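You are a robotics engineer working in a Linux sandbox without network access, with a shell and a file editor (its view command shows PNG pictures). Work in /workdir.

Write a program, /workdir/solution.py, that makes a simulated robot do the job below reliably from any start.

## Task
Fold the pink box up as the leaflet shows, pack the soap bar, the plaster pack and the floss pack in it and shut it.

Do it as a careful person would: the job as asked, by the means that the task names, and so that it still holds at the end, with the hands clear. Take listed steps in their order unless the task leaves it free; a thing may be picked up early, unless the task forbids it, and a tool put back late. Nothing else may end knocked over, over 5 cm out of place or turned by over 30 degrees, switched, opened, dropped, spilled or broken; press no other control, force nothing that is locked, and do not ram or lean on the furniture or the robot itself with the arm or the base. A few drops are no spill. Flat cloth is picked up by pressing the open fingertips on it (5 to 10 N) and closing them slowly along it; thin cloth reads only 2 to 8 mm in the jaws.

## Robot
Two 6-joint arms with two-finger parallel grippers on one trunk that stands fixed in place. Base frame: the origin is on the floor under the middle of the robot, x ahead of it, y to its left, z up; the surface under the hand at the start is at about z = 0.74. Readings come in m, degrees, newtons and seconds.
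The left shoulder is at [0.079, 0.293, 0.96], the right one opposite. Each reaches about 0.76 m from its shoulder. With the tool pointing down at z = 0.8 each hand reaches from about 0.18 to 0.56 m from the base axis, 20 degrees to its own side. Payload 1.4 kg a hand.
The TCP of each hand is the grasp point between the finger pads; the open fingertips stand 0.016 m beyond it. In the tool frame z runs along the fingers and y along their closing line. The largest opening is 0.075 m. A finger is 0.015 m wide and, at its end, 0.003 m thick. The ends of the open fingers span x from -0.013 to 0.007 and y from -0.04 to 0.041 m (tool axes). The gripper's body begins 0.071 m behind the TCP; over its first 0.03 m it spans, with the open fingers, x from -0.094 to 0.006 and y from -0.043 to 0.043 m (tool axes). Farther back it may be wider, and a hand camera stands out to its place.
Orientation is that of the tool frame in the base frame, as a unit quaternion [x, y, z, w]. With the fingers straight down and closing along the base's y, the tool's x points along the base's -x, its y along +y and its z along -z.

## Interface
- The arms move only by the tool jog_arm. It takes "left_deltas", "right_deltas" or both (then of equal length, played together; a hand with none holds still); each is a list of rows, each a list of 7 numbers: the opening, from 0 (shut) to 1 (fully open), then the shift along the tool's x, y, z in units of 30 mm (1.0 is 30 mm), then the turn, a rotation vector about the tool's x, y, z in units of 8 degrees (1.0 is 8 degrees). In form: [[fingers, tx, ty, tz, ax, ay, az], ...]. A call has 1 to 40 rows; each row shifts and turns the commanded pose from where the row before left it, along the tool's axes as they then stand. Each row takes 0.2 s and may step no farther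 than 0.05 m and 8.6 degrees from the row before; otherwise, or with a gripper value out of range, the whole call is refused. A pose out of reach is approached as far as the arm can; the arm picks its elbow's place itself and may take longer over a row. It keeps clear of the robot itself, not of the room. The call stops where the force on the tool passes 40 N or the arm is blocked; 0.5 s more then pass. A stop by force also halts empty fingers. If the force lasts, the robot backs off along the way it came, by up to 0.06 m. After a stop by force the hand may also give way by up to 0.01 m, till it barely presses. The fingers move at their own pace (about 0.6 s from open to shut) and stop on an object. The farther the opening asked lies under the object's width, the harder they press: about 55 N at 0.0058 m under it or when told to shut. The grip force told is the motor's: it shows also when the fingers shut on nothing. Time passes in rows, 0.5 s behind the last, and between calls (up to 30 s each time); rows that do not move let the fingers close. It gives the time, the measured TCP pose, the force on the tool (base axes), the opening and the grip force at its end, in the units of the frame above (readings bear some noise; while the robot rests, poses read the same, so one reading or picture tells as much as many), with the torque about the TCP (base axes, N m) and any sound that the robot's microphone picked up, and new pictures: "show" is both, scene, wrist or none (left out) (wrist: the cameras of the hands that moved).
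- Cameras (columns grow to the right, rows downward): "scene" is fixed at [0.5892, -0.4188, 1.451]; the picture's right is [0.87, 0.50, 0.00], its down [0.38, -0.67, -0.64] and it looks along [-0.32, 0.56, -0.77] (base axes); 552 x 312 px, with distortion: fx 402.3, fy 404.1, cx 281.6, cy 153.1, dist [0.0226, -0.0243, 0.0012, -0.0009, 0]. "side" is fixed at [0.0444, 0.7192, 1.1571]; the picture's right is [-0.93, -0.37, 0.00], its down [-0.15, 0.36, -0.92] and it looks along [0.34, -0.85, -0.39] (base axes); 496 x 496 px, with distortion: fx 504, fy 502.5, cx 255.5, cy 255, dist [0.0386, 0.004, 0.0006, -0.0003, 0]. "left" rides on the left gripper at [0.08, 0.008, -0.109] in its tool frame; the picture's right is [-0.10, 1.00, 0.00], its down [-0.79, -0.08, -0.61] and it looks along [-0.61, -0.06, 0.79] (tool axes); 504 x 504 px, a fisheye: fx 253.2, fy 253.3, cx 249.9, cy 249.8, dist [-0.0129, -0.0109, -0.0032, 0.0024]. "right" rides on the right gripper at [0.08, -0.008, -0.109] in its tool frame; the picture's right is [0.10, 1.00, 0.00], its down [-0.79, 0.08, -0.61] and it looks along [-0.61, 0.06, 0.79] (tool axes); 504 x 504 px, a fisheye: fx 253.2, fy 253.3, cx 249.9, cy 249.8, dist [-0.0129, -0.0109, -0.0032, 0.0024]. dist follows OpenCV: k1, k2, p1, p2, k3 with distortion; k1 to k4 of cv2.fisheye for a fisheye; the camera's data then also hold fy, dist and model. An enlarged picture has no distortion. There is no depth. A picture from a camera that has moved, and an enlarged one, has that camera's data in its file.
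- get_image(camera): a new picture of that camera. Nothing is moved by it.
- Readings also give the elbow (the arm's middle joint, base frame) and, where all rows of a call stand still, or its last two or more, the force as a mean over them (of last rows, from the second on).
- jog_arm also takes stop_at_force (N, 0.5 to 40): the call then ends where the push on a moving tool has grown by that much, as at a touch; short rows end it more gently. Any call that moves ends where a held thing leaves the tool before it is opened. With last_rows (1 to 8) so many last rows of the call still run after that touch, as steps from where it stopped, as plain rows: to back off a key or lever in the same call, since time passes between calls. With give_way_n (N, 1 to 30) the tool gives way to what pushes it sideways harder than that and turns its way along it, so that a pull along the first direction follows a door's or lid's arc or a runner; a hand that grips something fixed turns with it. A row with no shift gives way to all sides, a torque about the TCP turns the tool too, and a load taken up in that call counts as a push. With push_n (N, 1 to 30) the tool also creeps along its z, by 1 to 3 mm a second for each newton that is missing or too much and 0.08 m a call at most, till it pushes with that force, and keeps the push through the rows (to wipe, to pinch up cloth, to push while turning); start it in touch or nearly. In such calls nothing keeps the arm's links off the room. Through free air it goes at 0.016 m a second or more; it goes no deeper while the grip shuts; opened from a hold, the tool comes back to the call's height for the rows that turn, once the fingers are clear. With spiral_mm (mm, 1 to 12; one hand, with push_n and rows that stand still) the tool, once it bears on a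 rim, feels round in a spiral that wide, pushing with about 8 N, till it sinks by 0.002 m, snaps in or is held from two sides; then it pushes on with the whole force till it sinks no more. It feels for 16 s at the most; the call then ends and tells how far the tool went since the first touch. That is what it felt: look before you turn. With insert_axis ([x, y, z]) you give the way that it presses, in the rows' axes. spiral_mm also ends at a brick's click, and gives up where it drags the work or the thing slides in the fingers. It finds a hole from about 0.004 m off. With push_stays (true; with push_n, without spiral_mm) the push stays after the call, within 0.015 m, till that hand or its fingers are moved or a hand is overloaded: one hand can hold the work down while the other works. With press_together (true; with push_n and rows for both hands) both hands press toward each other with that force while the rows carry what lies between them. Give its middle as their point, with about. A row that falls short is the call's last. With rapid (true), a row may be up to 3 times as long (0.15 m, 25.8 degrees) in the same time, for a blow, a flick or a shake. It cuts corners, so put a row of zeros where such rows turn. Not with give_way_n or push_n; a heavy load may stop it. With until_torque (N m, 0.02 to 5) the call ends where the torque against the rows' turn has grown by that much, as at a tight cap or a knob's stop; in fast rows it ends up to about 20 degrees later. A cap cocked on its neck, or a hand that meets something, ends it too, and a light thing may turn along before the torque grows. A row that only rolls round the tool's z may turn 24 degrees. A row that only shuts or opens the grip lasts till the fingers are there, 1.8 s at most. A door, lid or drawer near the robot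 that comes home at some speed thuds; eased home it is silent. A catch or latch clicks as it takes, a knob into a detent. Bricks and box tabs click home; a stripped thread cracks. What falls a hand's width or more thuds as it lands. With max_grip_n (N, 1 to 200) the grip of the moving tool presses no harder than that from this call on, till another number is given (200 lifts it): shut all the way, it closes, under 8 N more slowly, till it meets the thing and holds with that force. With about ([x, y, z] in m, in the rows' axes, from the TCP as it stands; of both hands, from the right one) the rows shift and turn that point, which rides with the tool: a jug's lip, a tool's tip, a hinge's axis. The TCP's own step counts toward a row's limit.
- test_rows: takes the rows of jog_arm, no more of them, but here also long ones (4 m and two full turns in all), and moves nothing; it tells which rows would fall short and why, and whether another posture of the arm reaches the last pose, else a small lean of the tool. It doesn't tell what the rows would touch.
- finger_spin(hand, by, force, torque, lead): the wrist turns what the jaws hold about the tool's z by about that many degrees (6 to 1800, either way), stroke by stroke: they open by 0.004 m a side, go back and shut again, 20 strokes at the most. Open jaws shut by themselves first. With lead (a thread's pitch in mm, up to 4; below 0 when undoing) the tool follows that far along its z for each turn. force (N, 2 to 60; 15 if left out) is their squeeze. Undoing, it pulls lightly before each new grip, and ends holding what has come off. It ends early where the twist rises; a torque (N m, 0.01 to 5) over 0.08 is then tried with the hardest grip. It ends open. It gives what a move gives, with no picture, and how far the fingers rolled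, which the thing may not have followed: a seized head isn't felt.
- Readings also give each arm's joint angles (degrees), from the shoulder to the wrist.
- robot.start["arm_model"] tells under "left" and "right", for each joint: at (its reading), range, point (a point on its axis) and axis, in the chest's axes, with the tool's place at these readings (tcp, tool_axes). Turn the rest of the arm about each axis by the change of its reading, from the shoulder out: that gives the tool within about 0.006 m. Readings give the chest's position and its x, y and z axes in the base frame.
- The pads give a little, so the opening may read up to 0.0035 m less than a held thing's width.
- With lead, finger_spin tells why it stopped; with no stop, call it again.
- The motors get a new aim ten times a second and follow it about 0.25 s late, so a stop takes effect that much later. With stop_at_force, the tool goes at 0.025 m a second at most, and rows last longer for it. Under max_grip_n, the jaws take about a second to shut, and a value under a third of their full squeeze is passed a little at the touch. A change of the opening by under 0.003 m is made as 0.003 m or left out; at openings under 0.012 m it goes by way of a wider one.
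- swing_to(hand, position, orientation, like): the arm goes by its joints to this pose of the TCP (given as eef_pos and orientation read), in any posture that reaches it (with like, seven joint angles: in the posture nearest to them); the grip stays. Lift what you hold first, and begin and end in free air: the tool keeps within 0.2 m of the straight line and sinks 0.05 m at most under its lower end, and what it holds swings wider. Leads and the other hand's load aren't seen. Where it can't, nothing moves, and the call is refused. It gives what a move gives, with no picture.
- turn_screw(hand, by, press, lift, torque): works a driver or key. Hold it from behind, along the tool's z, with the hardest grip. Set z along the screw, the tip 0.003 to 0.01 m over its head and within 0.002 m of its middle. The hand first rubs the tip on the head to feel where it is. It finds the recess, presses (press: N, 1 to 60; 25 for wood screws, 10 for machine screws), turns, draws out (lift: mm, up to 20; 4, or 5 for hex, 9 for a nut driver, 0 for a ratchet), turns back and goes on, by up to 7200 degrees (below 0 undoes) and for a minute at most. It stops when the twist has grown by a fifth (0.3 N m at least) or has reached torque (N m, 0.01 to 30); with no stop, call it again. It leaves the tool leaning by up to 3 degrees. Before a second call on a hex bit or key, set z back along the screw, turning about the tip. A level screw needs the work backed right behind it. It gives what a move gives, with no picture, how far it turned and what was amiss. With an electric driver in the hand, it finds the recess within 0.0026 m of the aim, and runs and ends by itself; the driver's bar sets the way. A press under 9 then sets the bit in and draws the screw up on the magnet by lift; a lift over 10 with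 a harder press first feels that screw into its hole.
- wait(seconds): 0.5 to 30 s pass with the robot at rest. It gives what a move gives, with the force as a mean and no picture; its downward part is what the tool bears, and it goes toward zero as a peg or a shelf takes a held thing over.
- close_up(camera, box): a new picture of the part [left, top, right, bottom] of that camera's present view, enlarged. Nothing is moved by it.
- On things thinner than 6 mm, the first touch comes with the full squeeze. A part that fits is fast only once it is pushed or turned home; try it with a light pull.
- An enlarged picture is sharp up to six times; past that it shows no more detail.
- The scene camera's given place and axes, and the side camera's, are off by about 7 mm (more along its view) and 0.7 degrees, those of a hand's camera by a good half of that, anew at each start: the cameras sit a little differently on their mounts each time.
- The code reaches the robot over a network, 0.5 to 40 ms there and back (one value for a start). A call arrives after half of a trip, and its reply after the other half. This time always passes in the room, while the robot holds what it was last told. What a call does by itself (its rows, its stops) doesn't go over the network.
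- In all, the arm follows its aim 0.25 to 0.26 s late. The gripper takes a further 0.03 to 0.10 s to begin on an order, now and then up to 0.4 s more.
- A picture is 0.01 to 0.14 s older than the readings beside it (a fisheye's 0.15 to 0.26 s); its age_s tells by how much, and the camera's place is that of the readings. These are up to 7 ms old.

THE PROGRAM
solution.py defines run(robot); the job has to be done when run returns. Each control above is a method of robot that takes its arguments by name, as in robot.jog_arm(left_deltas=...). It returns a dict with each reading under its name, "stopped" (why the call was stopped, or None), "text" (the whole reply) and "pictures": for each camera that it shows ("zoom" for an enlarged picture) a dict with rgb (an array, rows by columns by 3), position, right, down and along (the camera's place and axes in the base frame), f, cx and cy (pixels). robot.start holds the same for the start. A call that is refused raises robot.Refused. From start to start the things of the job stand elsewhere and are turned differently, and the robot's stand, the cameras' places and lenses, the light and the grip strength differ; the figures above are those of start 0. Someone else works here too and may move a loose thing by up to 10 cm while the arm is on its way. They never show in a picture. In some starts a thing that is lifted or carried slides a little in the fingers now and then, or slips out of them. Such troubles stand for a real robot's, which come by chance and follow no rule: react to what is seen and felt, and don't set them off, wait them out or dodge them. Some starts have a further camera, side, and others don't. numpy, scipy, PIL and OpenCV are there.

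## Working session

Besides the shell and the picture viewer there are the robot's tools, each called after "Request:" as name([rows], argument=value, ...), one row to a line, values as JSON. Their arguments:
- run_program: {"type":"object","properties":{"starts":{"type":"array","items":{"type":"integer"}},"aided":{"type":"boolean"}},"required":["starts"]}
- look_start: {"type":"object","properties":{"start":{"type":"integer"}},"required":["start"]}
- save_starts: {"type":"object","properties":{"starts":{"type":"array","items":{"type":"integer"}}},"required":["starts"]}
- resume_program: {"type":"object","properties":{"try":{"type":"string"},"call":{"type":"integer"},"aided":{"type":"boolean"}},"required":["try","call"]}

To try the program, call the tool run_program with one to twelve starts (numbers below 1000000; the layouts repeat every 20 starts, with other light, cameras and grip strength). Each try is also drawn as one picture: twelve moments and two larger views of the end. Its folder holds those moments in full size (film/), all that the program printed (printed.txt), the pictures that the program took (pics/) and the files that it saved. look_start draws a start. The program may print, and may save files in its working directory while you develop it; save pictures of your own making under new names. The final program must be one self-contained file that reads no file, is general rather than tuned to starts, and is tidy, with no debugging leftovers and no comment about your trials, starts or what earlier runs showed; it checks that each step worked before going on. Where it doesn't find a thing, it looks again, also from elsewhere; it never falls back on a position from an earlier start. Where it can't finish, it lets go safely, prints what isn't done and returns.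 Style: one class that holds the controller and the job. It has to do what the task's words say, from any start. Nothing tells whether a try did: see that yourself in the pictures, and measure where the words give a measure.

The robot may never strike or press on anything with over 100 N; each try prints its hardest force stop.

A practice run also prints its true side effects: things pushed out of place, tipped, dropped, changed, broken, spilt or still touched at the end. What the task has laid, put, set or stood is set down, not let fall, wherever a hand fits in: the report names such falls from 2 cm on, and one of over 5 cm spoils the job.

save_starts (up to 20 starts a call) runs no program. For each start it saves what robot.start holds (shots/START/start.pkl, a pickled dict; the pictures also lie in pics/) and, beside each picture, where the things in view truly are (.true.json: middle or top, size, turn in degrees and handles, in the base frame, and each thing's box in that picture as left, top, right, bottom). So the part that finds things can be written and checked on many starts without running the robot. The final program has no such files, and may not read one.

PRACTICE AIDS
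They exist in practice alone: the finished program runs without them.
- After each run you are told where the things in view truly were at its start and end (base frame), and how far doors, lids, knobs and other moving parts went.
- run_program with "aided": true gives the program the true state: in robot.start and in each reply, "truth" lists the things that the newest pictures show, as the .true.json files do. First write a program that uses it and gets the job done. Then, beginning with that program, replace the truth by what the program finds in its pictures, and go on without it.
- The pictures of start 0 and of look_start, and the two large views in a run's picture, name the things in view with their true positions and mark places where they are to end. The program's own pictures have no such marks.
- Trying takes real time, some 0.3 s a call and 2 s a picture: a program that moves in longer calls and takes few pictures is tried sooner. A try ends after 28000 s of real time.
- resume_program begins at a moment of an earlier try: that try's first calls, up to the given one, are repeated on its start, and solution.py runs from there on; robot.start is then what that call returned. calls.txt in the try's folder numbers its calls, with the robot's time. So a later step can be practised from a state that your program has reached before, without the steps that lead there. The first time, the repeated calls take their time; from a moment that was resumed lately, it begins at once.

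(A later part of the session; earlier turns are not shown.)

```bash
cd /workdir && cat src/00_head.py src/10_arm.py
```

```text
"""Fold a roll-end postal box from its flat blank, pack three things in it and shut it.

Box frame: origin on the table under the middle of the base, y toward the lid, x toward the side that lies
farther from the robot. It is left-handed where the lid lies to the robot's right, so that the same moves
serve with the hands' parts swapped. Places in the box frame and openings are in mm, the room is in metres.
"""
from collections import namedtuple

import cv2
import numpy as np
from scipy.ndimage import map_coordinates
from scipy.spatial.transform import Rotation

MM = 0.001
HANDS = ("left", "right")
JOINTS = [0, 1, 3, 4, 5, 6]
OPENING = 75
CARD = 3 * MM
X, Y, UP = np.eye(3)
SIDE, END = {1: "far", -1: "near"}, {1: "back", -1: "front"}
COMPLIANCE = 1.1 / np.array([80, 80, 80, 10, 10, 10])


def mirrored(points):
    return [(-x, y) for x, y in reversed(points)]


def symmetric(half):
    return half + mirrored(half)


def blank_panels():
    """Name: (parent, point on the crease, crease direction, outline), in mm on the flat blank."""
    side = [(86.5, -78.3), (135.4, -78.3), (135.4, 78.3), (86.5, 78.3)]
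    front_ear = [(89.5, -137.7), (123.2, -137.7), (133.4, -118), (133.4, -78.3), (89.5, -78.3)]
    back_ear = [(89.5, 78.3), (133.4, 78.3), (133.4, 113.7), (123, 133.7), (89.5, 133.7)]
    wing = [(82.2, 136), (92.6, 139.5), (105.3, 151.3), (114.3, 164.6), (122.8, 181.6), (122.8, 260), (82.2, 277.3)]
    inner = [(29.5, -184.2), (32.5, -187.2), (62.5, -187.2), (65.5, -184.2), (80.7, -184.2), (83.5, -137.3)]
    return {
        "base": (None, (0, 0), (1, 0), symmetric([(86.5, -81.6), (86.5, 81.6)])),
        "far side": ("base", (86.5, 0), (0, -1), side),
        "near side": ("base", (-86.5, 0), (0, 1), mirrored(side)),
        "far front ear": ("far side", (0, -78.3), (-1, 0), front_ear),
        "near front ear": ("near side", (0, -78.3), (-1, 0), mirrored(front_ear)),
        "far back ear": ("far side", (0, 78.3), (1, 0), back_ear),
        "near back ear": ("near side", (0, 78.3), (1, 0), mirrored(back_ear)),
        "front wall": ("base", (0, -81.6), (-1, 0), symmetric([(88, -130.6), (88, -81.6)])),
        "wall top": ("front wall", (0, -130.6), (-1, 0), symmetric([(83.5, -137.3), (83.5, -130.6)])),
        "inner wall": ("wall top", (0, -137.3), (-1, 0), symmetric(inner)),
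        "back wall": ("base", (0, 81.6), (1, 0), symmetric([(86.5, 81.6), (86.5, 130.7)])),
        "lid": ("back wall", (0, 130.7), (1, 0), symmetric([(82.2, 130.7), (82.2, 283.6)])),
        "far wing": ("lid", (82.2, 0), (0, -1), wing),
        "near wing": ("lid", (-82.2, 0), (0, 1), mirrored(wing)),
        "flap": ("lid", (0, 283.6), (1, 0), symmetric([(76.7, 283.6), (65.2, 324)])),
    }


PANELS = blank_panels()
CREASES = list(PANELS)[1:]

# Fingertip paths that fold the front: y and z (mm), the hand's lean and roll, its opening, and its push along y and z (N).
HOOK = [(-165, 28, 0, 40, 0, 0.7, 0.7), (-156, 49, 0, 20, 0, 1.5, 0.5), (-137, 66, 0, -5, 0, 2.5, -0.5), (-119, 68, 0, -28, 0, 3.5, -2),
        (-103, 61, 0, -28, 0, 3.5, -2.5), (-97, 57, 0, -25, 0, 3, -3)]
ROLL = [(-150, 5, 0, 55, 75, 0, 0), (-128, 6, 0, 55, 75, 0.5, 1), (-119, 18, 0, 56, 75, 1.5, 2.5), (-111, 27, 0, 58, 75, 2, 2),
        (-101, 33, 0, 58, 75, 3, 1.5), (-90, 37, 0, 58, 75, 3.5, 0), (-80, 37, 0, 58, 75, 4, -1.5), (-80, 35, 0, 52, 56, 4, -3),
        (-80, 35, 0, 26, 46, 4, -5), (-80, 33, -4, 11, 39, 4, -7), (-81, 30, -12, 3, 32, 3, -7), (-82, 27, -20, 2, 23, 1.5, -5),
        (-83, 25, -24, 1, 14, 0, -4)]

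# Places in the estimator's state: the box, its creases, then the errors of each arm and fixed camera.
BOX, HANDED = slice(0, 4), 4
FOLD = {name: 5 + i for i, name in enumerate(CREASES)}
SHAPE = 5 + len(CREASES)
ARM_PRIOR = {
    "zero": [0.015, 0.015, 0.015, 0.02, 0.02, 0.05],
    "gain": [0.01] * 6,
    "sag": [0.0, 0.0015, 0.0015, 0.008, 0.01, 0.0],
    "play": [0.002, 0.001, 0.001, 0.002, 0.002, 0.003],
    "local": [0.002, 0.002, 0.003, 0.004, 0.004, 0.004],
    "foot": [0.002] * 3 + [0.004] * 3,
    "mount": [0.003] * 3 + [0.005] * 3,
}
ARM_SIZE = 6 * len(ARM_PRIOR)
ARM = {hand: {kind: slice(SHAPE + i * ARM_SIZE + 6 * j, SHAPE + i * ARM_SIZE + 6 * j + 6)
              for j, kind in enumerate(ARM_PRIOR)} for i, hand in enumerate(HANDS)}
FIXED = {name: slice(SHAPE + 2 * ARM_SIZE + 6 * i, SHAPE + 2 * ARM_SIZE + 6 * i + 6)
         for i, name in enumerate(("scene", "side"))}
STATES = SHAPE + 2 * ARM_SIZE + 12


# A true tool pose, an opening, and the (force, point) pairs that the hand is to press with there.
Aim = namedtuple("Aim", "pose width pushes")


class Failed(Exception):
    """A step of the job could not be done."""


def unit(v):
    return np.asarray(v, float) / np.linalg.norm(v)


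def skew(v):
    return np.array([[0, -v[2], v[1]], [v[2], 0, -v[0]], [-v[1], v[0], 0]])


def exp_turn(vector):
    """Rotation matrix of a rotation vector in radians."""
    return cv2.Rodrigues(np.asarray(vector, float))[0]


def log_turn(matrix):
    return Rotation.from_matrix(matrix).as_rotvec()


def turn(axis, degrees):
    return exp_turn(unit(axis) * np.radians(degrees))


def frame(position, rotation):
    pose = np.eye(4)
    pose[:3, :3], pose[:3, 3] = rotation, position
    return pose


def nudge(six):
    return frame(six[:3], exp_turn(six[3:]))


def carry(pose, points):
    return np.asarray(points, float) @ pose[:3, :3].T + pose[:3, 3]


def between(a, b, share):
    rotation = a[:3, :3] @ exp_turn(share * log_turn(a[:3, :3].T @ b[:3, :3]))
    return frame(a[:3, 3] + share * (b[:3, 3] - a[:3, 3]), rotation)


def gap(a, b):
    """Distance and angle between two poses."""
    return np.linalg.norm(a[:3, 3] - b[:3, 3]), np.degrees(np.linalg.norm(log_turn(a[:3, :3].T @ b[:3, :3])))


def stance(yaw=0, lean=0, roll=0):
    """Tool axes. At yaw 0 the jaws close along y, lean points the fingers toward x and roll toward y."""
    return turn(UP, yaw) @ turn(X, roll) @ turn(Y, -lean) @ np.diag([-1.0, 1.0, -1.0])


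def polar(degrees):
    return np.cos(np.radians(degrees)), np.sin(np.radians(degrees))


def given_camera(picture):
    axes = np.array([picture["right"], picture["down"], picture["along"]]).T
    return frame(picture["position"], Rotation.from_matrix(axes).as_matrix())


def project(picture, camera, points):
    """Pixels of points, for the lens of this picture standing at this pose."""
    x, y, z = np.moveaxis((points - camera[:3, 3]) @ camera[:3, :3], -1, 0)
    k = picture.get("dist")
    if picture.get("model") == "fisheye":
        radius = np.hypot(x, y) + 1e-12
        angle = np.arctan2(radius, z)
        scale = angle * np.polyval([k[3], k[2], k[1], k[0], 1], np.minimum(angle, 1.2) ** 2) / radius
        x, y = x * scale, y * scale
    else:
        x, y = x / np.maximum(z, MM), y / np.maximum(z, MM)
        if k is not None:
            r2 = np.minimum(x * x + y * y, 1.0)
            scale = np.polyval([k[4], k[1], k[0], 1], r2)
            x, y = (x * scale + 2 * k[2] * x * y + k[3] * (r2 + 2 * x * x),
                    y * scale + 2 * k[3] * x * y + k[2] * (r2 + 2 * y * y))
    return np.stack([picture["cx"] + picture["f"] * x, picture["cy"] + picture.get("fy", picture["f"]) * y], -1)


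def sample(image, pixels):
    return map_coordinates(image, [pixels[..., 1], pixels[..., 0]], order=1, cval=np.nan)


def box_frame(shape):
    return frame(shape[:3], exp_turn(UP * shape[3]) @ np.diag([np.sign(shape[HANDED]), 1, 1]))


def panel_poses(shape):
    """Pose of each panel (mapping flat-blank points to the room) and each crease's point and axis."""
    poses = {"base": box_frame(shape) @ frame(UP * CARD / 2, np.eye(3))}
    axes = {}
    for name in CREASES:
        parent, point, direction, _ = PANELS[name]
        point, direction = np.array([*point, 0]) * MM, np.array([*direction, 0.0])
        rotation = exp_turn(direction * shape[FOLD[name]])
        poses[name] = poses[parent] @ frame(point - rotation @ point, rotation)
        axes[name] = carry(poses[parent], point), poses[parent][:3, :3] @ direction * np.sign(shape[HANDED])
    return poses, axes


def crease_of(name):
    """A point on a panel's crease and the way out from it to the panel's edge, on the flat blank."""
    _, point, direction, _ = PANELS[name]
    return np.array([*point, 0.0]), np.cross(UP, [*direction, 0.0])


def outline(name):
    return np.array(PANELS[name][3], float) * MM


def on_panel(name, points, margin=0.0):
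    """Whether flat-blank points lie on the panel's convex hull, widened by the margin."""
    corners = cv2.convexHull(outline(name).astype(np.float32))[:, 0].astype(float)
    along = np.roll(corners, -1, 0) - corners
    outward = np.c_[along[:, 1], -along[:, 0]] / np.linalg.norm(along, axis=1)[:, None]
    return (points[..., :2] @ outward.T - (corners * outward).sum(1) < margin).all(-1)


def rim_samples(name, step=5 * MM):
    """Points along a panel's outline, their outward normals, and the panel (or "") creased on there."""
    corners = outline(name)
    relatives = [other for other in PANELS if PANELS[other][0] == name or other == PANELS[name][0]]
    points, normals = [], []
    for a, b in zip(corners, np.roll(corners, -1, 0)):
        length = np.linalg.norm(b - a)
        if length > 10 * MM:
            count = max(1, round((length - 5 * MM) / step))
            along = (b - a) / length
            for distance in 2.5 * MM + (np.arange(count) + 0.5) / count * (length - 5 * MM):
                points.append([*(a + along * distance), 0])
                normals.append([along[1], -along[0], 0])
    points, normals = np.array(points), np.array(normals)
    joined = np.full(len(points), "", object)
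    for other in relatives:
        joined[on_panel(other, points + 0.5 * MM * normals)] = other
    return points, normals, joined


RIMS = {name: rim_samples(name) for name in PANELS}


class BoxPacker:
    """Controller for the two arms, estimator of the box and of the arms' errors, and the job itself."""

    def __init__(self, robot):
        self.robot = robot
        self.reading = robot.start
        self.model = robot.start["arm_model"]
        self.chest = frame(robot.start["chest position"], np.array(robot.start["chest axes"]).T)
        self.command = {hand: self.read_pose(hand) for hand in HANDS}
        self.opening = {hand: OPENING for hand in HANDS}
        self.joints = {hand: self.read_joints(hand) for hand in HANDS}
        self.slack = {hand: np.zeros(6) for hand in HANDS}
        self.mount = {hand: np.linalg.inv(self.read_pose(hand)) @ given_camera(robot.start["pictures"][hand])
                      for hand in HANDS}
        self.state = np.zeros(STATES)
        spread = np.zeros(STATES)
        spread[BOX] = 0.01, 0.01, 0.003, 0.03
        for hand in HANDS:
            for kind, values in ARM_PRIOR.items():
                spread[ARM[hand][kind]] = values
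        for place in FIXED.values():
            spread[place] = [0.006] * 3 + [0.01] * 3
        self.covariance = np.diag(spread ** 2)

    # ---------------------------------------------------------------- kinematics

    def read_pose(self, hand):
        return frame(self.reading[hand + "_eef_pos"], Rotation.from_quat(self.reading[hand + "_orientation"]).as_matrix())

    def read_joints(self, hand):
        return np.radians(self.reading[hand + "_joint angles"])[JOINTS]

    def forward(self, hand, joints):
        """Tool pose, and a point on and the direction of each joint's axis."""
        model = self.model[hand]
        pose, points, axes = self.chest, [], []
        for angle, j in zip(joints, JOINTS):
            point, axis = np.array(model["point"][j]), unit(model["axis"][j])
            points.append(carry(pose, point))
            axes.append(pose[:3, :3] @ axis)
            rotation = exp_turn(axis * (angle - np.radians(model["at"][j])))
            pose = pose @ frame(point - rotation @ point, rotation)
        return pose @ frame(model["tcp"], np.array(model["tool_axes"]).T), np.array(points), np.array(axes)

    def inverse(self, hand, pose, seed):
        """Joint angles near the seed that give the pose; None where there are none."""
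        joints = np.array(seed)
        for _ in range(25):
            now, points, axes = self.forward(hand, joints)
            miss = np.r_[pose[:3, 3] - now[:3, 3], log_turn(pose[:3, :3] @ now[:3, :3].T)]
            if np.abs(miss).max() < 2e-4:
                return joints
            jacobian = np.vstack([np.cross(axes, now[:3, 3] - points).T, axes.T])
            step = np.linalg.solve(jacobian.T @ jacobian + 1e-5 * np.eye(6), jacobian.T @ miss)
            joints = joints + step * min(1.0, 0.5 / np.abs(step).max())
        return None

    def joint_room(self, hand, joints):
        """Degrees left to the nearest joint limit; the stretched elbow counts as one."""
        if joints is None:
            return -90.0
        low, high = np.array(self.model[hand]["range"], float)[JOINTS].T
        low[2] = max(low[2], 20.0)
        return min((np.degrees(joints) - low).min(), (high - np.degrees(joints)).min())

    def error_factors(self, hand, joints):
        """What each kind of joint error is multiplied by in this posture."""
        tool, points, axes = self.forward(hand, joints)
        masses = [(1.4, points[1:3].mean(0)), (1.0, points[2:4].mean(0)), (0.45, points[4]), (0.4, points[5]),
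                  (0.7, carry(tool, [-0.04, 0, -0.1]))]
        torque = np.array([sum(mass * 9.81 * np.cross(UP, centre - points[j]) @ axes[j]
                               for mass, centre in masses[max(j - 1, 0):]) for j in range(6)])
        middle = np.radians([35, 35, 90, 35, 90, 0])
        return {"zero": np.ones(6), "gain": joints - middle, "sag": torque - [0, 10, 5, 0, 0, 0],
                "play": self.slack[hand], "local": np.ones(6)}

    def true_tool(self, hand, joints, about=None):
        """Where the tool truly is at these joint readings.

        With about (a point in the tool frame) also the derivative of its shift and turn by the state.
        """
        places, factors = ARM[hand], self.error_factors(hand, joints)
        tool, points, axes = self.forward(hand, joints + sum(self.state[places[k]] * f for k, f in factors.items()))
        foot = frame(points[0], np.eye(3))
        tool = foot @ nudge(self.state[places["foot"]]) @ np.linalg.inv(foot) @ tool
        if about is None:
            return tool
        point = carry(tool, about)
        by_joint = np.vstack([np.cross(axes, point - points).T, axes.T])
        derivative = np.zeros((6, STATES))
        for kind, factor in factors.items():
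            derivative[:, places[kind]] = by_joint * factor
        derivative[:, places["foot"]] = np.block([[np.eye(3), -skew(point - points[0])], [np.zeros((3, 3)), np.eye(3)]])
        return tool, derivative

    def tool(self, hand):
        return self.true_tool(hand, self.joints[hand])

    def as_read(self, hand, pose, seed):
        """The reading, and its joint angles, at which the tool truly stands at this pose."""
        aim, joints = pose, seed
        for _ in range(2):
            joints = self.inverse(hand, aim, joints)
            if joints is None:
                return aim, None
            aim = pose @ np.linalg.inv(self.true_tool(hand, joints)) @ self.forward(hand, joints)[0]
        return aim, self.inverse(hand, aim, joints)

    def travelled(self, hand, joints):
        """Note a change of posture: the gears' play goes to one side, and local errors are forgotten."""
        change = joints - self.joints[hand]
        self.joints[hand] = joints
        self.slack[hand] = np.clip(self.slack[hand] - change / 0.005, -1, 1)
        place, keep = ARM[hand]["local"], np.exp(-np.linalg.norm(change) / 1.0)
        self.state[place] *= keep
        self.covariance[place] *= keep
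        self.covariance[:, place] *= keep
        self.covariance[place, place] += np.diag((1 - keep ** 2) * np.square(ARM_PRIOR["local"]))

    def reach(self, hand, pose):
        """Joint angles for a true pose, whatever the arm's present posture; None where there are none."""
        foot = self.forward(hand, self.joints[hand])[1][0]
        bearing = np.arctan2(pose[1, 3] - foot[1], pose[0, 3] - foot[0])
        twist = (bearing - np.arctan2(-pose[1, 0], -pose[0, 0]) + np.pi) % (2 * np.pi) - np.pi
        side = 1 if hand == "right" else -1
        joints = self.as_read(hand, pose, [side * bearing, 0.6, 1.6, 0.6, 1.6, side * twist])[1]
        return joints if self.joint_room(hand, joints) > 2 else None

    def leaning(self, hand, pose):
        """The pose, leaned away from the arm's foot by as little as brings it within reach."""
        across = np.cross(pose[:3, 3] - self.forward(hand, self.joints[hand])[1][0], UP)
        for lean in (0, 5, 10, 15, 20, 25, 30, 40, 50, -10, -20):
            leaned = frame(pose[:3, 3], turn(across, lean) @ pose[:3, :3])
            if self.reach(hand, leaned) is not None:
                return leaned
        raise Failed(f"the {hand} arm cannot reach {np.round(pose[:3, 3], 3)}")

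    # ---------------------------------------------------------------- motion

    def take_reading(self, reply):
        self.reading = reply
        self.clicks += reply.get("heard", "").count("click")
        for hand in HANDS:
            joints = self.inverse(hand, self.read_pose(hand), self.read_joints(hand))
            self.travelled(hand, self.read_joints(hand) if joints is None else joints)

    def wait(self, seconds):
        self.take_reading(self.robot.wait(seconds=seconds))

    def jog(self, steps, **options):
        """Command each hand's list of (pose as read, opening), one a row. Returns whether all rows ran."""
        for first in range(0, len(next(iter(steps.values()))), 40):
            rows = {hand: [] for hand in steps}
            for hand in steps:
                for pose, width in steps[hand][first:first + 40]:
                    step = np.linalg.inv(self.command[hand]) @ pose
                    shift, twist = step[:3, 3], log_turn(step[:3, :3])
                    rows[hand].append([float(v) for v in (width / OPENING, *(shift / 0.03), *(np.degrees(twist) / 8))])
                    self.command[hand], self.opening[hand] = self.command[hand] @ nudge(np.r_[shift, twist]), width
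            reply = self.robot.jog_arm(**{hand + "_deltas": rows[hand] for hand in steps}, **options)
            self.take_reading(reply)
            if reply["stopped"] or "out of reach" in reply["text"]:
                self.command.update({hand: self.read_pose(hand) for hand in steps})
                self.adrift |= set(steps)
                return False
        return True

    def swing(self, hand, pose):
        """Go by the joints to a true pose in free air; this also makes the commanded pose known again after a stop."""
        pose, joints = self.as_read(hand, pose, self.reach(hand, pose))
        self.take_reading(self.robot.swing_to(hand=hand, position=pose[:3, 3].tolist(), like=np.insert(np.degrees(joints), 2, 0).tolist(),
                                              orientation=Rotation.from_matrix(pose[:3, :3]).as_quat().tolist()))
        self.command[hand] = pose
        self.adrift.discard(hand)

    def command_for(self, hand, aim):
        """The command under which the soft joints come to rest at the aim, pressing as it asks."""
        pose, joints = self.as_read(hand, aim.pose, self.joints[hand])
        if self.joint_room(hand, joints) < 0.5:
            raise Failed(f"the {hand} arm cannot reach {np.round(aim.pose[:3, 3], 3)}")
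        self.travelled(hand, joints)
        if not aim.pushes:
            return pose
        _, points, axes = self.forward(hand, joints)
        torque = sum(np.cross(axes, point - points) @ force for force, point in aim.pushes)
        return self.forward(hand, joints + torque * COMPLIANCE)[0]

    def move_both(self, plans, pace=30, **options):
        """Take the hands through their aims together, along straight lines, by at most pace (mm) a row."""
        steps = {hand: [(self.command[hand], self.opening[hand])] for hand in plans}
        for aims in zip(*plans.values()):
            legs = {hand: (*steps[hand][-1], self.command_for(hand, aim), aim.width) for hand, aim in zip(plans, aims)}
            gaps = np.array([gap(start, end) for start, _, end, _ in legs.values()])
            count = max(1, int(np.ceil((gaps / [pace * MM, 8]).max())))
            for hand, (start, first, end, last) in legs.items():
                steps[hand] += [(between(start, end, share), last if min(first, last) == 0 else first + share * (last - first))
                                for share in np.arange(1, count + 1) / count]
        return self.jog({hand: rows[1:] for hand, rows in steps.items()}, **options)

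    def move(self, hand, aims, pace=30, **options):
        return self.move_both({hand: aims}, pace, **options)

    def settle(self, hand, aim, within=0.7 * MM):
        """Work against the joints' friction until the tool rests at the aim."""
        for _ in range(3):
            miss = aim.pose[:3, 3] - self.tool(hand)[:3, 3]
            if np.linalg.norm(miss) < within:
                return
            shifted = frame(np.clip(miss, -6 * MM, 6 * MM), np.eye(3)) @ self.command[hand]
            self.jog({hand: [(shifted, self.opening[hand])]})

    def follow(self, hand, aims, pace=6):
        """Go through the aims one by one, making up at each for what the load held the tool back at the last."""
        offset = np.zeros(3)
        for aim in aims:
            self.move(hand, [aim._replace(pose=frame(offset, np.eye(3)) @ aim.pose)], pace)
            offset = np.clip(offset + 0.7 * (aim.pose[:3, 3] - self.tool(hand)[:3, 3]), -15 * MM, 15 * MM)

    def jaws(self, hand, width, force=200):
        """Open or shut the fingers, squeezing with no more than the force. Returns the opening reached."""
        self.jog({hand: [(self.command[hand], width)]}, max_grip_n=force)
        return self.width(hand)

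    def width(self, hand):
        return self.reading[hand + "_width"] / MM

    def raised(self, hand, pose, height):
        rise = max(0.0, self.state[2] + height * MM - pose[2, 3])
        return self.leaning(hand, frame(UP * rise, np.eye(3)) @ pose)

    def travel(self, hand, aim, height=120):
        """Go up to the height, across by the joints, and down to the aim."""
        start, end = self.raised(hand, self.tool(hand), height), self.raised(hand, aim.pose, height)
        if hand in self.adrift:
            self.move(hand, [Aim(start, self.opening[hand], ())], 45)
            self.swing(hand, start)
        first, last = self.reach(hand, start), self.reach(hand, end)
        count = max(1, int(np.ceil(np.abs(last - first).max() / 0.25)))
        across = [self.true_tool(hand, first + (last - first) * k / count) for k in range(1, count + 1)]
        aims = [Aim(start, self.opening[hand], ())] + [Aim(pose, aim.width, ()) for pose in across] + [aim]
        if not self.move(hand, aims, 45):
            raise Failed(f"the {hand} arm was stopped on its way")

    def ease(self, hand, rise=20):
        """Stop pressing where the hand now is, then lift it."""
        here = self.tool(hand)
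        self.move(hand, [Aim(frame(UP * up * MM, np.eye(3)) @ here, self.opening[hand], ()) for up in (3, rise)], 20)

    def park(self, hand, height=120):
        side = 1 if hand == "left" else -1
        pose = frame([0.29, side * 0.36, self.state[2] + 0.24], stance(-side * 45, 5))
        self.travel(hand, Aim(pose, self.opening[hand], ()), height)

    def aim(self, point, axes, width=0, finger=0, force=None, other_force=None):
        """Aim that puts a fingertip (1 or -1; 0 for their middle) at a point of the box frame.

        That fingertip presses with the force, and the opposite one with the other force.
        """
        box, point = box_frame(self.state), np.array(point, float)
        tip = np.array([2, finger * width / 2, 15.5])
        pose = box @ frame((point - axes @ tip) * MM, axes) @ np.diag([1, np.sign(self.state[HANDED]), 1, 1])
        places = (force, point), (other_force, point - axes[:, 1] * finger * width)
        return Aim(pose, width, [(box[:3, :3] @ push, carry(box, at * MM)) for push, at in places if push is not None])

    def hand_at(self, end):
        """The hand on the side of the box's lid (1) or of its front (-1)."""
        return "left" if end * np.cos(self.state[3]) > 0 else "right"

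    def within_reach(self, hand, aims):
        return all(self.reach(hand, aim.pose) is not None for aim in aims)

    def fingertip(self, hand, finger=0):
        """Where a fingertip is in the box frame."""
        tip = np.array([2, np.sign(self.state[HANDED]) * finger * self.width(hand) / 2, 15.5]) * MM
        return carry(np.linalg.inv(box_frame(self.state)) @ self.tool(hand), tip) / MM
```

```bash
cd /workdir && cat src/20_see.py src/30_fold.py
```

```text
    # ---------------------------------------------------------------- estimation

    def absorb(self, derivative, miss, noise):
        """Kalman update with measurements that miss their prediction by this much."""
        spread = derivative @ self.covariance @ derivative.T + np.diag(np.square(noise) * np.ones(len(miss)))
        gain = np.linalg.solve(spread, derivative @ self.covariance).T
        self.state += gain @ miss
        self.covariance -= gain @ spread @ gain.T

    def expect(self, name, degrees, doubt):
        """Forget what was known of a crease, and take it to stand within doubt of these degrees."""
        place = FOLD[name]
        self.state[place] = np.radians(degrees)
        self.covariance[place], self.covariance[:, place] = 0, 0
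        self.covariance[place, place] = np.radians(doubt) ** 2

    def unsettle(self, shift, degrees):
        """Allow for the box having been moved by about that much."""
        self.covariance[BOX, BOX] += np.diag([shift * MM, shift * MM, 0, np.radians(degrees)]) ** 2

    def angle(self, name):
        return np.degrees(self.state[FOLD[name]])

    def camera(self, name, picture):
        """A camera's true pose, and the derivative of its shift and turn by the state."""
        if name in FIXED:
            given, error = given_camera(picture), self.state[FIXED[name]]
            derivative = np.zeros((6, STATES))
            derivative[:, FIXED[name]] = np.eye(6)
            return frame(given[:3, 3] + error[:3], exp_turn(error[3:]) @ given[:3, :3]), derivative
        mount = self.mount[name] @ nudge(self.state[ARM[name]["mount"]])
        tool, derivative = self.true_tool(name, self.joints[name], about=mount[:3, 3])
        pose = tool @ mount
        derivative[:, ARM[name]["mount"]] = np.kron(np.eye(2), pose[:3, :3])
        return pose, derivative

    def find_fingertips(self, hand, picture):
        """Learn how the hand's camera sits on its mount from where it shows the open fingertips."""
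        bright = picture["rgb"].max(-1).astype(np.float32)
        along, across = np.arange(-26, 16, 0.25), np.arange(-18, 18, 0.25)
        place = ARM[hand]["mount"]
        for side in (-1, 1):
            tip = np.array([4.5 * MM, side * (self.reading[hand + "_width"] / 2 + 1.2 * MM), 16.5 * MM])
            mount = self.mount[hand] @ nudge(self.state[place])
            pixel = project(picture, mount, tip)
            ahead = unit(pixel - project(picture, mount, tip + np.array([0, side, -10]) * MM))
            aside = np.array([-ahead[1], ahead[0]])
            patch = sample(bright, pixel + along[:, None, None] * ahead + across[None, :, None] * aside)
            dark, light = np.percentile(patch, [4, 70])
            labels = cv2.connectedComponents((patch < (dark + light) / 2).astype(np.uint8))[1]
            if light < 1.6 * dark or not labels[0].any():
                continue
            finger = labels == np.bincount(labels[0][labels[0] > 0]).argmax()
            end = np.nonzero(finger.any(1))[0].max()
            near_end = finger[max(end - 12, 0):end - 4]
            if end < 20 or end > len(along) - 4 or near_end.sum(1).max() > 40:
                continue
            seen = pixel + along[end] * ahead + (near_end * across).sum() / near_end.sum() * aside
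            derivative = np.zeros((2, STATES))
            derivative[:, place] = np.array([project(picture, mount @ nudge(1e-4 * e), tip) - pixel for e in np.eye(6)]).T / 1e-4
            self.absorb(derivative, seen - pixel, 0.5)

    def visible_rims(self, shape, camera):
        """Sample points on the rims of the panels' faces that the camera sees."""
        poses, _ = panel_poses(shape)
        eye = camera[:3, 3]
        parts = []
        for index, (name, (points, normals, joined)) in enumerate(RIMS.items()):
            facing = np.sign(carry(np.linalg.inv(poses[name]), eye)[2])
            keep = joined == ""
            parts.append((np.full(keep.sum(), index), points[keep] + facing * CARD / 2 * UP, normals[keep]))
        owner, points, normals = (np.concatenate(column) for column in zip(*parts))
        stack = np.array(list(poses.values()))[owner]
        room = np.einsum("nij,nj->ni", stack[:, :3, :3], points) + stack[:, :3, 3]
        seen = np.ones(len(owner), bool)
        for index, name in enumerate(PANELS):
            back = np.linalg.inv(poses[name])
            local, origin = carry(back, room), carry(back, eye)
            behind = (local[:, 2] * np.sign(origin[2]) < -CARD) & (owner != index)
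            share = local[:, 2] / (local[:, 2] - origin[2] + 1e-12)
            seen &= ~(behind & on_panel(name, local + share[:, None] * (origin - local), 1.5 * MM))
        return owner[seen], points[seen], normals[seen]

    @staticmethod
    def rim_pixels(picture, camera, shape, owner, points):
        """Pixels of panel points and their derivative by the camera's pose and the box's shape."""
        poses, axes = panel_poses(shape)
        stack = np.array(list(poses.values()))[owner]
        room = np.einsum("nij,nj->ni", stack[:, :3, :3], points) + stack[:, :3, 3]
        pixels = project(picture, camera, room)
        by_point = np.stack([project(picture, camera, room + 1e-5 * e) - pixels for e in np.eye(3)], -1) / 1e-5
        motion = np.zeros((len(room), 3, 6 + SHAPE))
        motion[:, :, :3], motion[:, :, 6:9] = -np.eye(3), np.eye(3)
        for k, e in enumerate(np.eye(3)):
            motion[:, :, 3 + k] = -np.cross(e, room - camera[:3, 3])
        motion[:, :, 9] = np.cross(UP, room - shape[:3])
        for index, name in enumerate(PANELS):
            rows = owner == index
            while name != "base":
                motion[rows, :, 6 + FOLD[name]] = np.cross(axes[name][1], room[rows] - axes[name][0])
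                name = PANELS[name][0]
        return pixels, by_point @ motion

    @staticmethod
    def match_rims(layers, pixels, normals, reach):
        """Offset along each normal of the step from pink card to something else; nan where none shows."""
        offsets = np.arange(-reach - 4, reach + 4.01, 0.5)
        pinkness, light, redness = (sample(layer, pixels[:, None] + normals[:, None] * offsets[:, None]) for layer in layers)
        fits = (pinkness[:, :-16] > 0.07) & (pinkness[:, 16:] < 0.05) & (light[:, 16:] > 0.65 * light[:, :-16])
        step = np.nan_to_num(np.where(fits, redness[:, 6:-10] - redness[:, 10:-6], 0))
        rows, best = np.arange(len(step)), step.argmax(1)
        inside = np.clip(best, 1, step.shape[1] - 2)
        a, b, c = (step[rows, inside + k] for k in (-1, 0, 1))
        fine = np.clip(0.5 * (a - c) / np.minimum(a - 2 * b + c, -1e-6), -0.5, 0.5)
        return np.where((b > 8) & (best == inside), offsets[8:-8][inside] + 0.5 * fine, np.nan)

    def fit_picture(self, name, picture):
        """Fit the box's outline to a picture and update the state. Returns how many rim points agreed."""
        rgb = cv2.GaussianBlur(picture["rgb"].astype(np.float32), (0, 0), 0.7)
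        redness = rgb[..., 0] - rgb[..., 1]
        layers = redness / (rgb[..., 0] + rgb[..., 1] + 20), rgb.mean(-1), redness
        start, derivative = self.camera(name, picture)
        link = np.vstack([derivative, np.eye(SHAPE, STATES)])
        prior = link @ self.covariance @ link.T + np.diag([0.0003 ** 2] * 3 + [0.001 ** 2] * 3 + [1e-10] * SHAPE)
        firmness = np.linalg.inv(prior)
        change = np.zeros(6 + SHAPE)

        def placed():
            return frame(start[:3, 3] + change[:3], exp_turn(change[3:6]) @ start[:3, :3]), self.state[:SHAPE] + change[6:]

        for reach in (30, 20, 12, 6, 4, 3):
            camera, shape = placed()
            owner, points, outward = self.visible_rims(shape, camera)
            pixels, _ = self.rim_pixels(picture, camera, shape, owner, points)
            along = self.rim_pixels(picture, camera, shape, owner, points + MM * np.cross(UP, outward))[0] - pixels
            out = self.rim_pixels(picture, camera, shape, owner, points + MM * outward)[0] - pixels
            normals = np.c_[along[:, 1], -along[:, 0]] / (np.linalg.norm(along, axis=1)[:, None] + 1e-9)
            normals *= np.sign((normals * out).sum(1))[:, None]
            found = self.match_rims(layers, pixels, normals, reach)
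            good = np.isfinite(found)
            if good.sum() < 20:
                return 0
            owner, points, normals, targets = owner[good], points[good], normals[good], (pixels + found[:, None] * normals)[good]
            for _ in range(4):
                pixels, slope = self.rim_pixels(picture, *placed(), owner, points)
                miss, slope = ((targets - pixels) * normals).sum(1), np.einsum("ni,nij->nj", normals, slope)
                width = max(0.7, reach / 5)
                weight = 1 / (1 + (miss / width) ** 2) / (1.5 * width) ** 2
                evidence = slope.T @ (slope * weight[:, None])
                change += np.linalg.solve(evidence + firmness, slope.T @ (weight * miss) - firmness @ change)
        gain = self.covariance @ link.T @ firmness
        self.state += gain @ change
        self.covariance -= gain @ (prior - np.linalg.inv(evidence + firmness)) @ gain.T
        self.covariance = (self.covariance + self.covariance.T) / 2
        return int((np.abs(miss) < 1).sum())

    def look(self, name, fingertips=False):
        picture = self.robot.get_image(camera=name)["pictures"][name]
        if fingertips:
            self.find_fingertips(name, picture)
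        self.fit_picture(name, picture)
        return picture


    # ---------------------------------------------------------------- folding

    def calibrate(self):
        """Show the blank to each hand's camera from the postures in which the hand will work."""
        views = [((20, 30, 105), 40, 15), ((0, 60, 55), 90, 25), ((-50, -20, 55), 90, 20), ((60, 0, 55), 80, 30), ((0, 40, 65), 0, 10)]
        for end in (1, -1):
            self.park(self.hand_at(end))
        for end in (1, -1):
            hand = self.hand_at(end)
            for number, ((x, y, z), yaw, lean) in enumerate(views):
                aim = self.aim((x, end * y, z), stance(-end * yaw, lean), OPENING)
                self.travel(hand, aim._replace(pose=self.leaning(hand, aim.pose)), 60)
                self.look(hand, fingertips=number < 3)
            self.park(hand)

    def press_on(self, hand, x, y, axes, force=21):
        """Hold the card down on the table with the shut fingers."""
        for share in (1, 0.75):
            self.travel(hand, self.aim((x, y, 18), axes))
            if self.move(hand, [self.aim((x, y, 3), axes), self.aim((x, y, 3), axes, force=-share * force * UP)], 10):
                return
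        raise Failed(f"the {hand} hand cannot hold the card down")

    def pinch_lift(self, hand, name, edge, yaw, width, least_lean):
        """Pinch a lying panel's edge against a fingertip pressed on the card, and roll the hand to lift it."""
        outward = crease_of(name)[1]
        outer = round(outward @ turn(UP, yaw) @ Y)
        outside = edge + 4 * outward
        inside = outside - width * outward + 3 * UP
        for lean in range(least_lean, 35, 5):
            if self.within_reach(hand, [self.aim(inside, stance(yaw, lean, outer * roll), width, -outer) for roll in (-3, 34)]):
                break
        level = stance(yaw, lean, -outer * 2.8)
        self.travel(hand, self.aim(outside + 14 * UP, level, width, outer))
        self.look(hand)
        poised = self.aim(outside + 7 * UP, level, width, outer)
        self.move(hand, [poised])
        self.settle(hand, poised)
        down = 0.15 * X * (outward[0] < 0) - UP
        if self.move(hand, [self.aim(outside, level, width, outer, -3 * UP), self.aim(inside, level, width, -outer, 20 * down, -6 * UP)], 6):
            width = self.jaws(hand, 2, 17)
            inside = np.r_[self.fingertip(hand, -outer)[:2], 3]
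            rolled = [self.aim(inside, stance(yaw, lean, outer * roll), width, -outer, 24 * down, 4 * UP) for roll in (10, 18, 26, 34)]
            if hand not in self.adrift and self.move(hand, [aim._replace(width=2) for aim in rolled], 10):
                self.wait(1)
                self.move(hand, [self.aim(inside + 2 * UP, stance(yaw, lean, outer * 34), width, -outer)._replace(width=2)])
        self.jaws(hand, width + 4)
        self.ease(hand, 40)

    def folded(self, name, point):
        """Where a point of the flat blank now is in the box frame."""
        return carry(np.linalg.inv(box_frame(self.state)) @ panel_poses(self.state)[0][name], np.multiply(point, MM)) / MM

    def start_fold(self, hand, names, edge, yaw, width=62, least_lean=0):
        """Pinch up the lying panels, of which the last bears the edge, until the edge stays off the table."""
        outer = round(crease_of(names[-1])[1] @ turn(UP, yaw) @ Y)
        for _ in range(5):
            self.pinch_lift(hand, names[-1], edge, yaw, width, least_lean)
            for name in names:
                self.expect(name, self.angle(name) + 8 / len(names), 10 / len(names))
            self.unsettle(3, 1)
            self.travel(hand, self.aim(edge + 45 * UP, stance(yaw, 25), OPENING, outer), 50)
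            self.look(hand)
            if self.folded(names[-1], edge)[2] > 11:
                return
        raise Failed(f"the {names[-1]} does not come off the table")

    def overfold(self, hand, name, edge, yaw, top, lean=28):
        """Push a started panel over past upright with the pad of the outer finger, so that its crease sets."""
        point, outward = crease_of(name)
        length = (edge - point) @ outward
        hinge = edge - length * outward
        outer, axes = round(outward @ turn(UP, yaw) @ Y), stance(yaw, lean)

        def place(angle):
            c, s = polar(angle)
            if angle <= 90:
                return hinge + (1.5 + length * c) * outward + max(length * s - 9, 3) * UP
            return hinge + ((length - 9) * c + 1.5 * s) * outward + (1.5 + (length - 9) * s - 1.5 * c) * UP

        def pad(angle, clear=0.0, push=0.0):
            c, s = polar(angle)
            preload = np.clip((70 - angle) / 30, 0, 1)
            force = push * (c * UP - s * outward - preload * (c * outward + s * UP))
            return self.aim(place(angle) + clear * outward, axes, length + 14, outer, force)

        self.travel(hand, pad(self.angle(name), 9))
        self.look(hand)
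        self.move(hand, [pad(angle, 0, 4) for angle in np.linspace(self.angle(name), 70, 4)], 6)
        push = 4.0
        for angle in np.r_[np.arange(80, top, 10), top, top]:
            self.move(hand, [pad(angle, 0, push)], 8)
            c, s = polar(angle)
            lag = (place(angle) - self.fingertip(hand, outer)) @ (c * UP - s * outward)
            push = np.clip(push + 0.12 * lag, 2, 12)
        self.wait(4)
        rest = 0.65 * (top - 10)
        self.move(hand, [pad(angle) for angle in np.linspace(top, rest, 4)] + [pad(rest, 16)], 8)
        self.expect(name, rest, 6)

    def raise_side(self, side):
        """Fold the far (1) or the near (-1) side up."""
        name = SIDE[side] + " side"
        end = -1
        pusher, holder = self.hand_at(end), self.hand_at(-end)
        edge = np.array([side * 135.4, end * 55, 0])
        self.start_fold(pusher, [name], edge, -end * 90)
        self.press_on(holder, side * 15, -end * 52, stance(end * 90, 33))
        self.overfold(pusher, name, edge, -end * 90, 136)
        self.ease(holder)
        self.unsettle(2, 1)
        self.look(pusher)
        self.park(holder)
        if self.angle(name) < 65:
            raise Failed(f"the {name} does not stay up")
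        return pusher

    def on_side(self, side, along, height):
        """The point of a side wall's plane at this height."""
        c, s = polar(self.angle(SIDE[side] + " side"))
        return np.array([side * (86.5 + (height - 1.5) * c / s), along, height])

    def grip_wall(self, hand, point, axes, force=25, width=36):
        """Take a standing wall between the fingers."""
        self.travel(hand, self.aim(point - 40 * axes[:, 2], axes, width))
        self.move(hand, [self.aim(point, axes, width)], 15)
        self.settle(hand, self.aim(point, axes, width), 1.5 * MM)
        if self.jaws(hand, 0, force) < 0.8:
            raise Failed("the wall is not between the fingers")

    def grip_side(self, hand, side, end, along, lean):
        point, axes = self.on_side(side, end * along, 24), stance(-end * 90, lean, -end * side * (88 - self.angle(SIDE[side] + " side")))
        self.grip_wall(hand, point, axes)
        return point, axes

    def hold_upright(self, hand, side, along, axes, force=15):
        """Grip a side so that it stands square, and press the box onto the table by it."""
        point = np.array([side * 86.5, along, 20])
        self.grip_wall(hand, point, axes, 40, 52)
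        self.move(hand, [self.aim(point, axes, force=-force * UP)], 8)

    def let_go(self, hand, width=36, back=45):
        """Open the fingers and draw them back along their length."""
        self.jaws(hand, width)
        self.move(hand, [Aim(self.tool(hand) @ frame(-back * MM * UP, np.eye(3)), width, ())], 20)

    def slide_box(self, hand, point, axes, place):
        """Slide the box, which the hand holds at the point, to a place (x, y, yaw)."""
        start, path = self.state[[0, 1, 3]], []
        change = np.subtract(place, start)
        change[2] = (change[2] + np.pi) % (2 * np.pi) - np.pi
        for share in np.linspace(0, 1, 7):
            self.state[[0, 1, 3]] = start + share * change
            path.append(self.aim(point + 2 * UP, axes))
        self.move(hand, path + [self.aim(point, axes)], 12)
        self.unsettle(4, 2)

    def shift_box(self, side, x, y):
        """Take the box by a side and slide it to a place, square to the robot; y counts toward its lid."""
        hand, handed = self.hand_at(-1), np.sign(self.state[HANDED])
        self.slide_box(hand, *self.grip_side(hand, side, -1, 10, 10), (x, handed * y, 0 if handed > 0 else np.pi))
        self.let_go(hand)
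        self.look(hand)
        return hand

    def fold_sides(self):
        first = 1 if self.state[0] < 0.36 else -1
        self.raise_side(first)
        self.shift_box(first, max(0.365, self.state[0] - 0.09), -0.03)
        self.raise_side(-first)

    def fold_ear(self, side, end):
        """Sweep an ear inward past square with the shut fingers, while the other hand holds its wall."""
        name = f"{SIDE[side]} {END[end]} ear"
        sweeper, holder = self.hand_at(end), self.hand_at(-end)
        hinge, axes = self.on_side(side, end * 78.3, 27), stance(-end * 90, 33)

        def tip(angle, clear, push=0.0):
            c, s = polar(angle)
            along, ahead = np.array([-side * s, end * c, 0]), np.array([-side * c, -end * s, 0])
            return self.aim(hinge + 38 * along - clear * ahead, axes, force=push * ahead)

        self.travel(sweeper, tip(self.angle(name), 22), 80)
        self.grip_side(holder, side, -end, 52, 34)
        self.move(sweeper, [tip(angle, 6, 1.5) for angle in np.r_[np.arange(self.angle(name), 145, 20), 152]], 8)
        self.wait(3)
        self.move(sweeper, [tip(135, 8), tip(110, 12)], 10)
        self.ease(sweeper, 55)
        self.let_go(holder)
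        self.expect(name, 85, 10)
        self.unsettle(2, 1)
        self.look(sweeper)

    def fold_ears(self):
        for side in (1, -1):
            for end in (1, -1):
                self.fold_ear(side, end)

    def trace(self, hand, finger, x, path):
        """Lead a fingertip through a table of places in a plane across the front wall."""
        rows = [[np.interp(place, range(len(path)), column) for column in np.transpose(path)] for place in np.arange(0, len(path) - 0.9, 0.5)]
        self.follow(hand, [self.aim((x, y, z), stance(0, lean, roll), width, finger, ahead * Y + up * UP)
                           for y, z, lean, roll, width, ahead, up in rows])

    def hook_inner_wall(self, hand, x=-18):
        """Get under the inner wall's edge and push it over, leaning on the edge so that the front wall stays low."""
        edge = self.folded("inner wall", (x, -184.2, 0))[1]
        scoop = stance(0, 0, 40)
        start = self.aim((x, edge - 10, 5), scoop)
        self.travel(hand, start, 70)
        self.settle(hand, start)
        self.move(hand, [self.aim((x, edge - 8, 2), scoop, force=-UP), self.aim((x, edge + 11, 3), scoop, force=Y)], 6)
        self.trace(hand, 1, x, HOOK)
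        self.wait(2)
        self.move(hand, [self.aim((x, y, z), stance(0, 0, -15)) for y, z in ((-125, 66), (-155, 70), (-165, 100))], 10)

    def roll_front(self, hand, x=-58):
        """Keep the front wall up with one finger, and press the inner wall over the ears with the other."""
        y, z, _, roll = ROLL[0][:4]
        self.move(hand, [self.aim((x, y - 20, z + up), stance(0, 0, roll), OPENING, -1) for up in (70, 5)])
        self.trace(hand, -1, x, ROLL)

    def lock_front(self, roller, holder, x=-60):
        """Squeeze the rolled wall square and bear on its ridge with the palm until both tabs click home."""
        def bear(force, width):
            pose = self.aim((x, -83, 23), stance(0, -27), width, -1).pose
            aim = Aim(pose, width, [(-force * UP, carry(pose, [-0.09, 0, -0.065]))])
            return self.move(roller, [aim], 5) or self.move(roller, [aim], 5)

        self.move(roller, [self.aim((x, -83, 24), stance(0, -24, 1), 20, -1, -6 * UP)], 6)
        bear(13, 20)
        self.ease(holder, 3)
        self.let_go(holder)
        self.clicks = 0
        for width in (9.0, 9.0, 8.4, 9.4, 8.8, 8.0, 9.2):
            self.jaws(roller, 14)
            self.jaws(roller, width)
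            for force in (24, 31, 6, 31):
                bear(force, width)
                self.wait(2 if force > 20 else 0.5)
                if self.clicks >= 2:
                    break
            bear(10, width)
            if self.clicks >= 2:
                break
        self.jaws(roller, 18)
        self.move(roller, [Aim(self.tool(roller), 18, ())])
        self.let_go(roller, 40, 60)
        if self.clicks < 2:
            raise Failed("the inner wall's tabs do not click into the base")
        for name, degrees in (("front wall", 89.5), ("wall top", 81), ("inner wall", 98.5), ("far side", 88.8), ("near side", 88.8),
                              ("far front ear", 89.6), ("near front ear", 89.6)):
            self.expect(name, degrees, 0.7)
        self.unsettle(4, 3)
        self.look(roller)

    def fold_front(self):
        roller, holder = self.hand_at(-1), self.hand_at(1)
        self.start_fold(roller, ["wall top", "inner wall"], np.array([0, -184.2, 0]), 0, 69, 20)
        self.hold_upright(holder, -1, 45, stance(-90, 34, 3), 20)
        self.hook_inner_wall(roller)
        self.roll_front(roller)
        self.lock_front(roller, holder)
```

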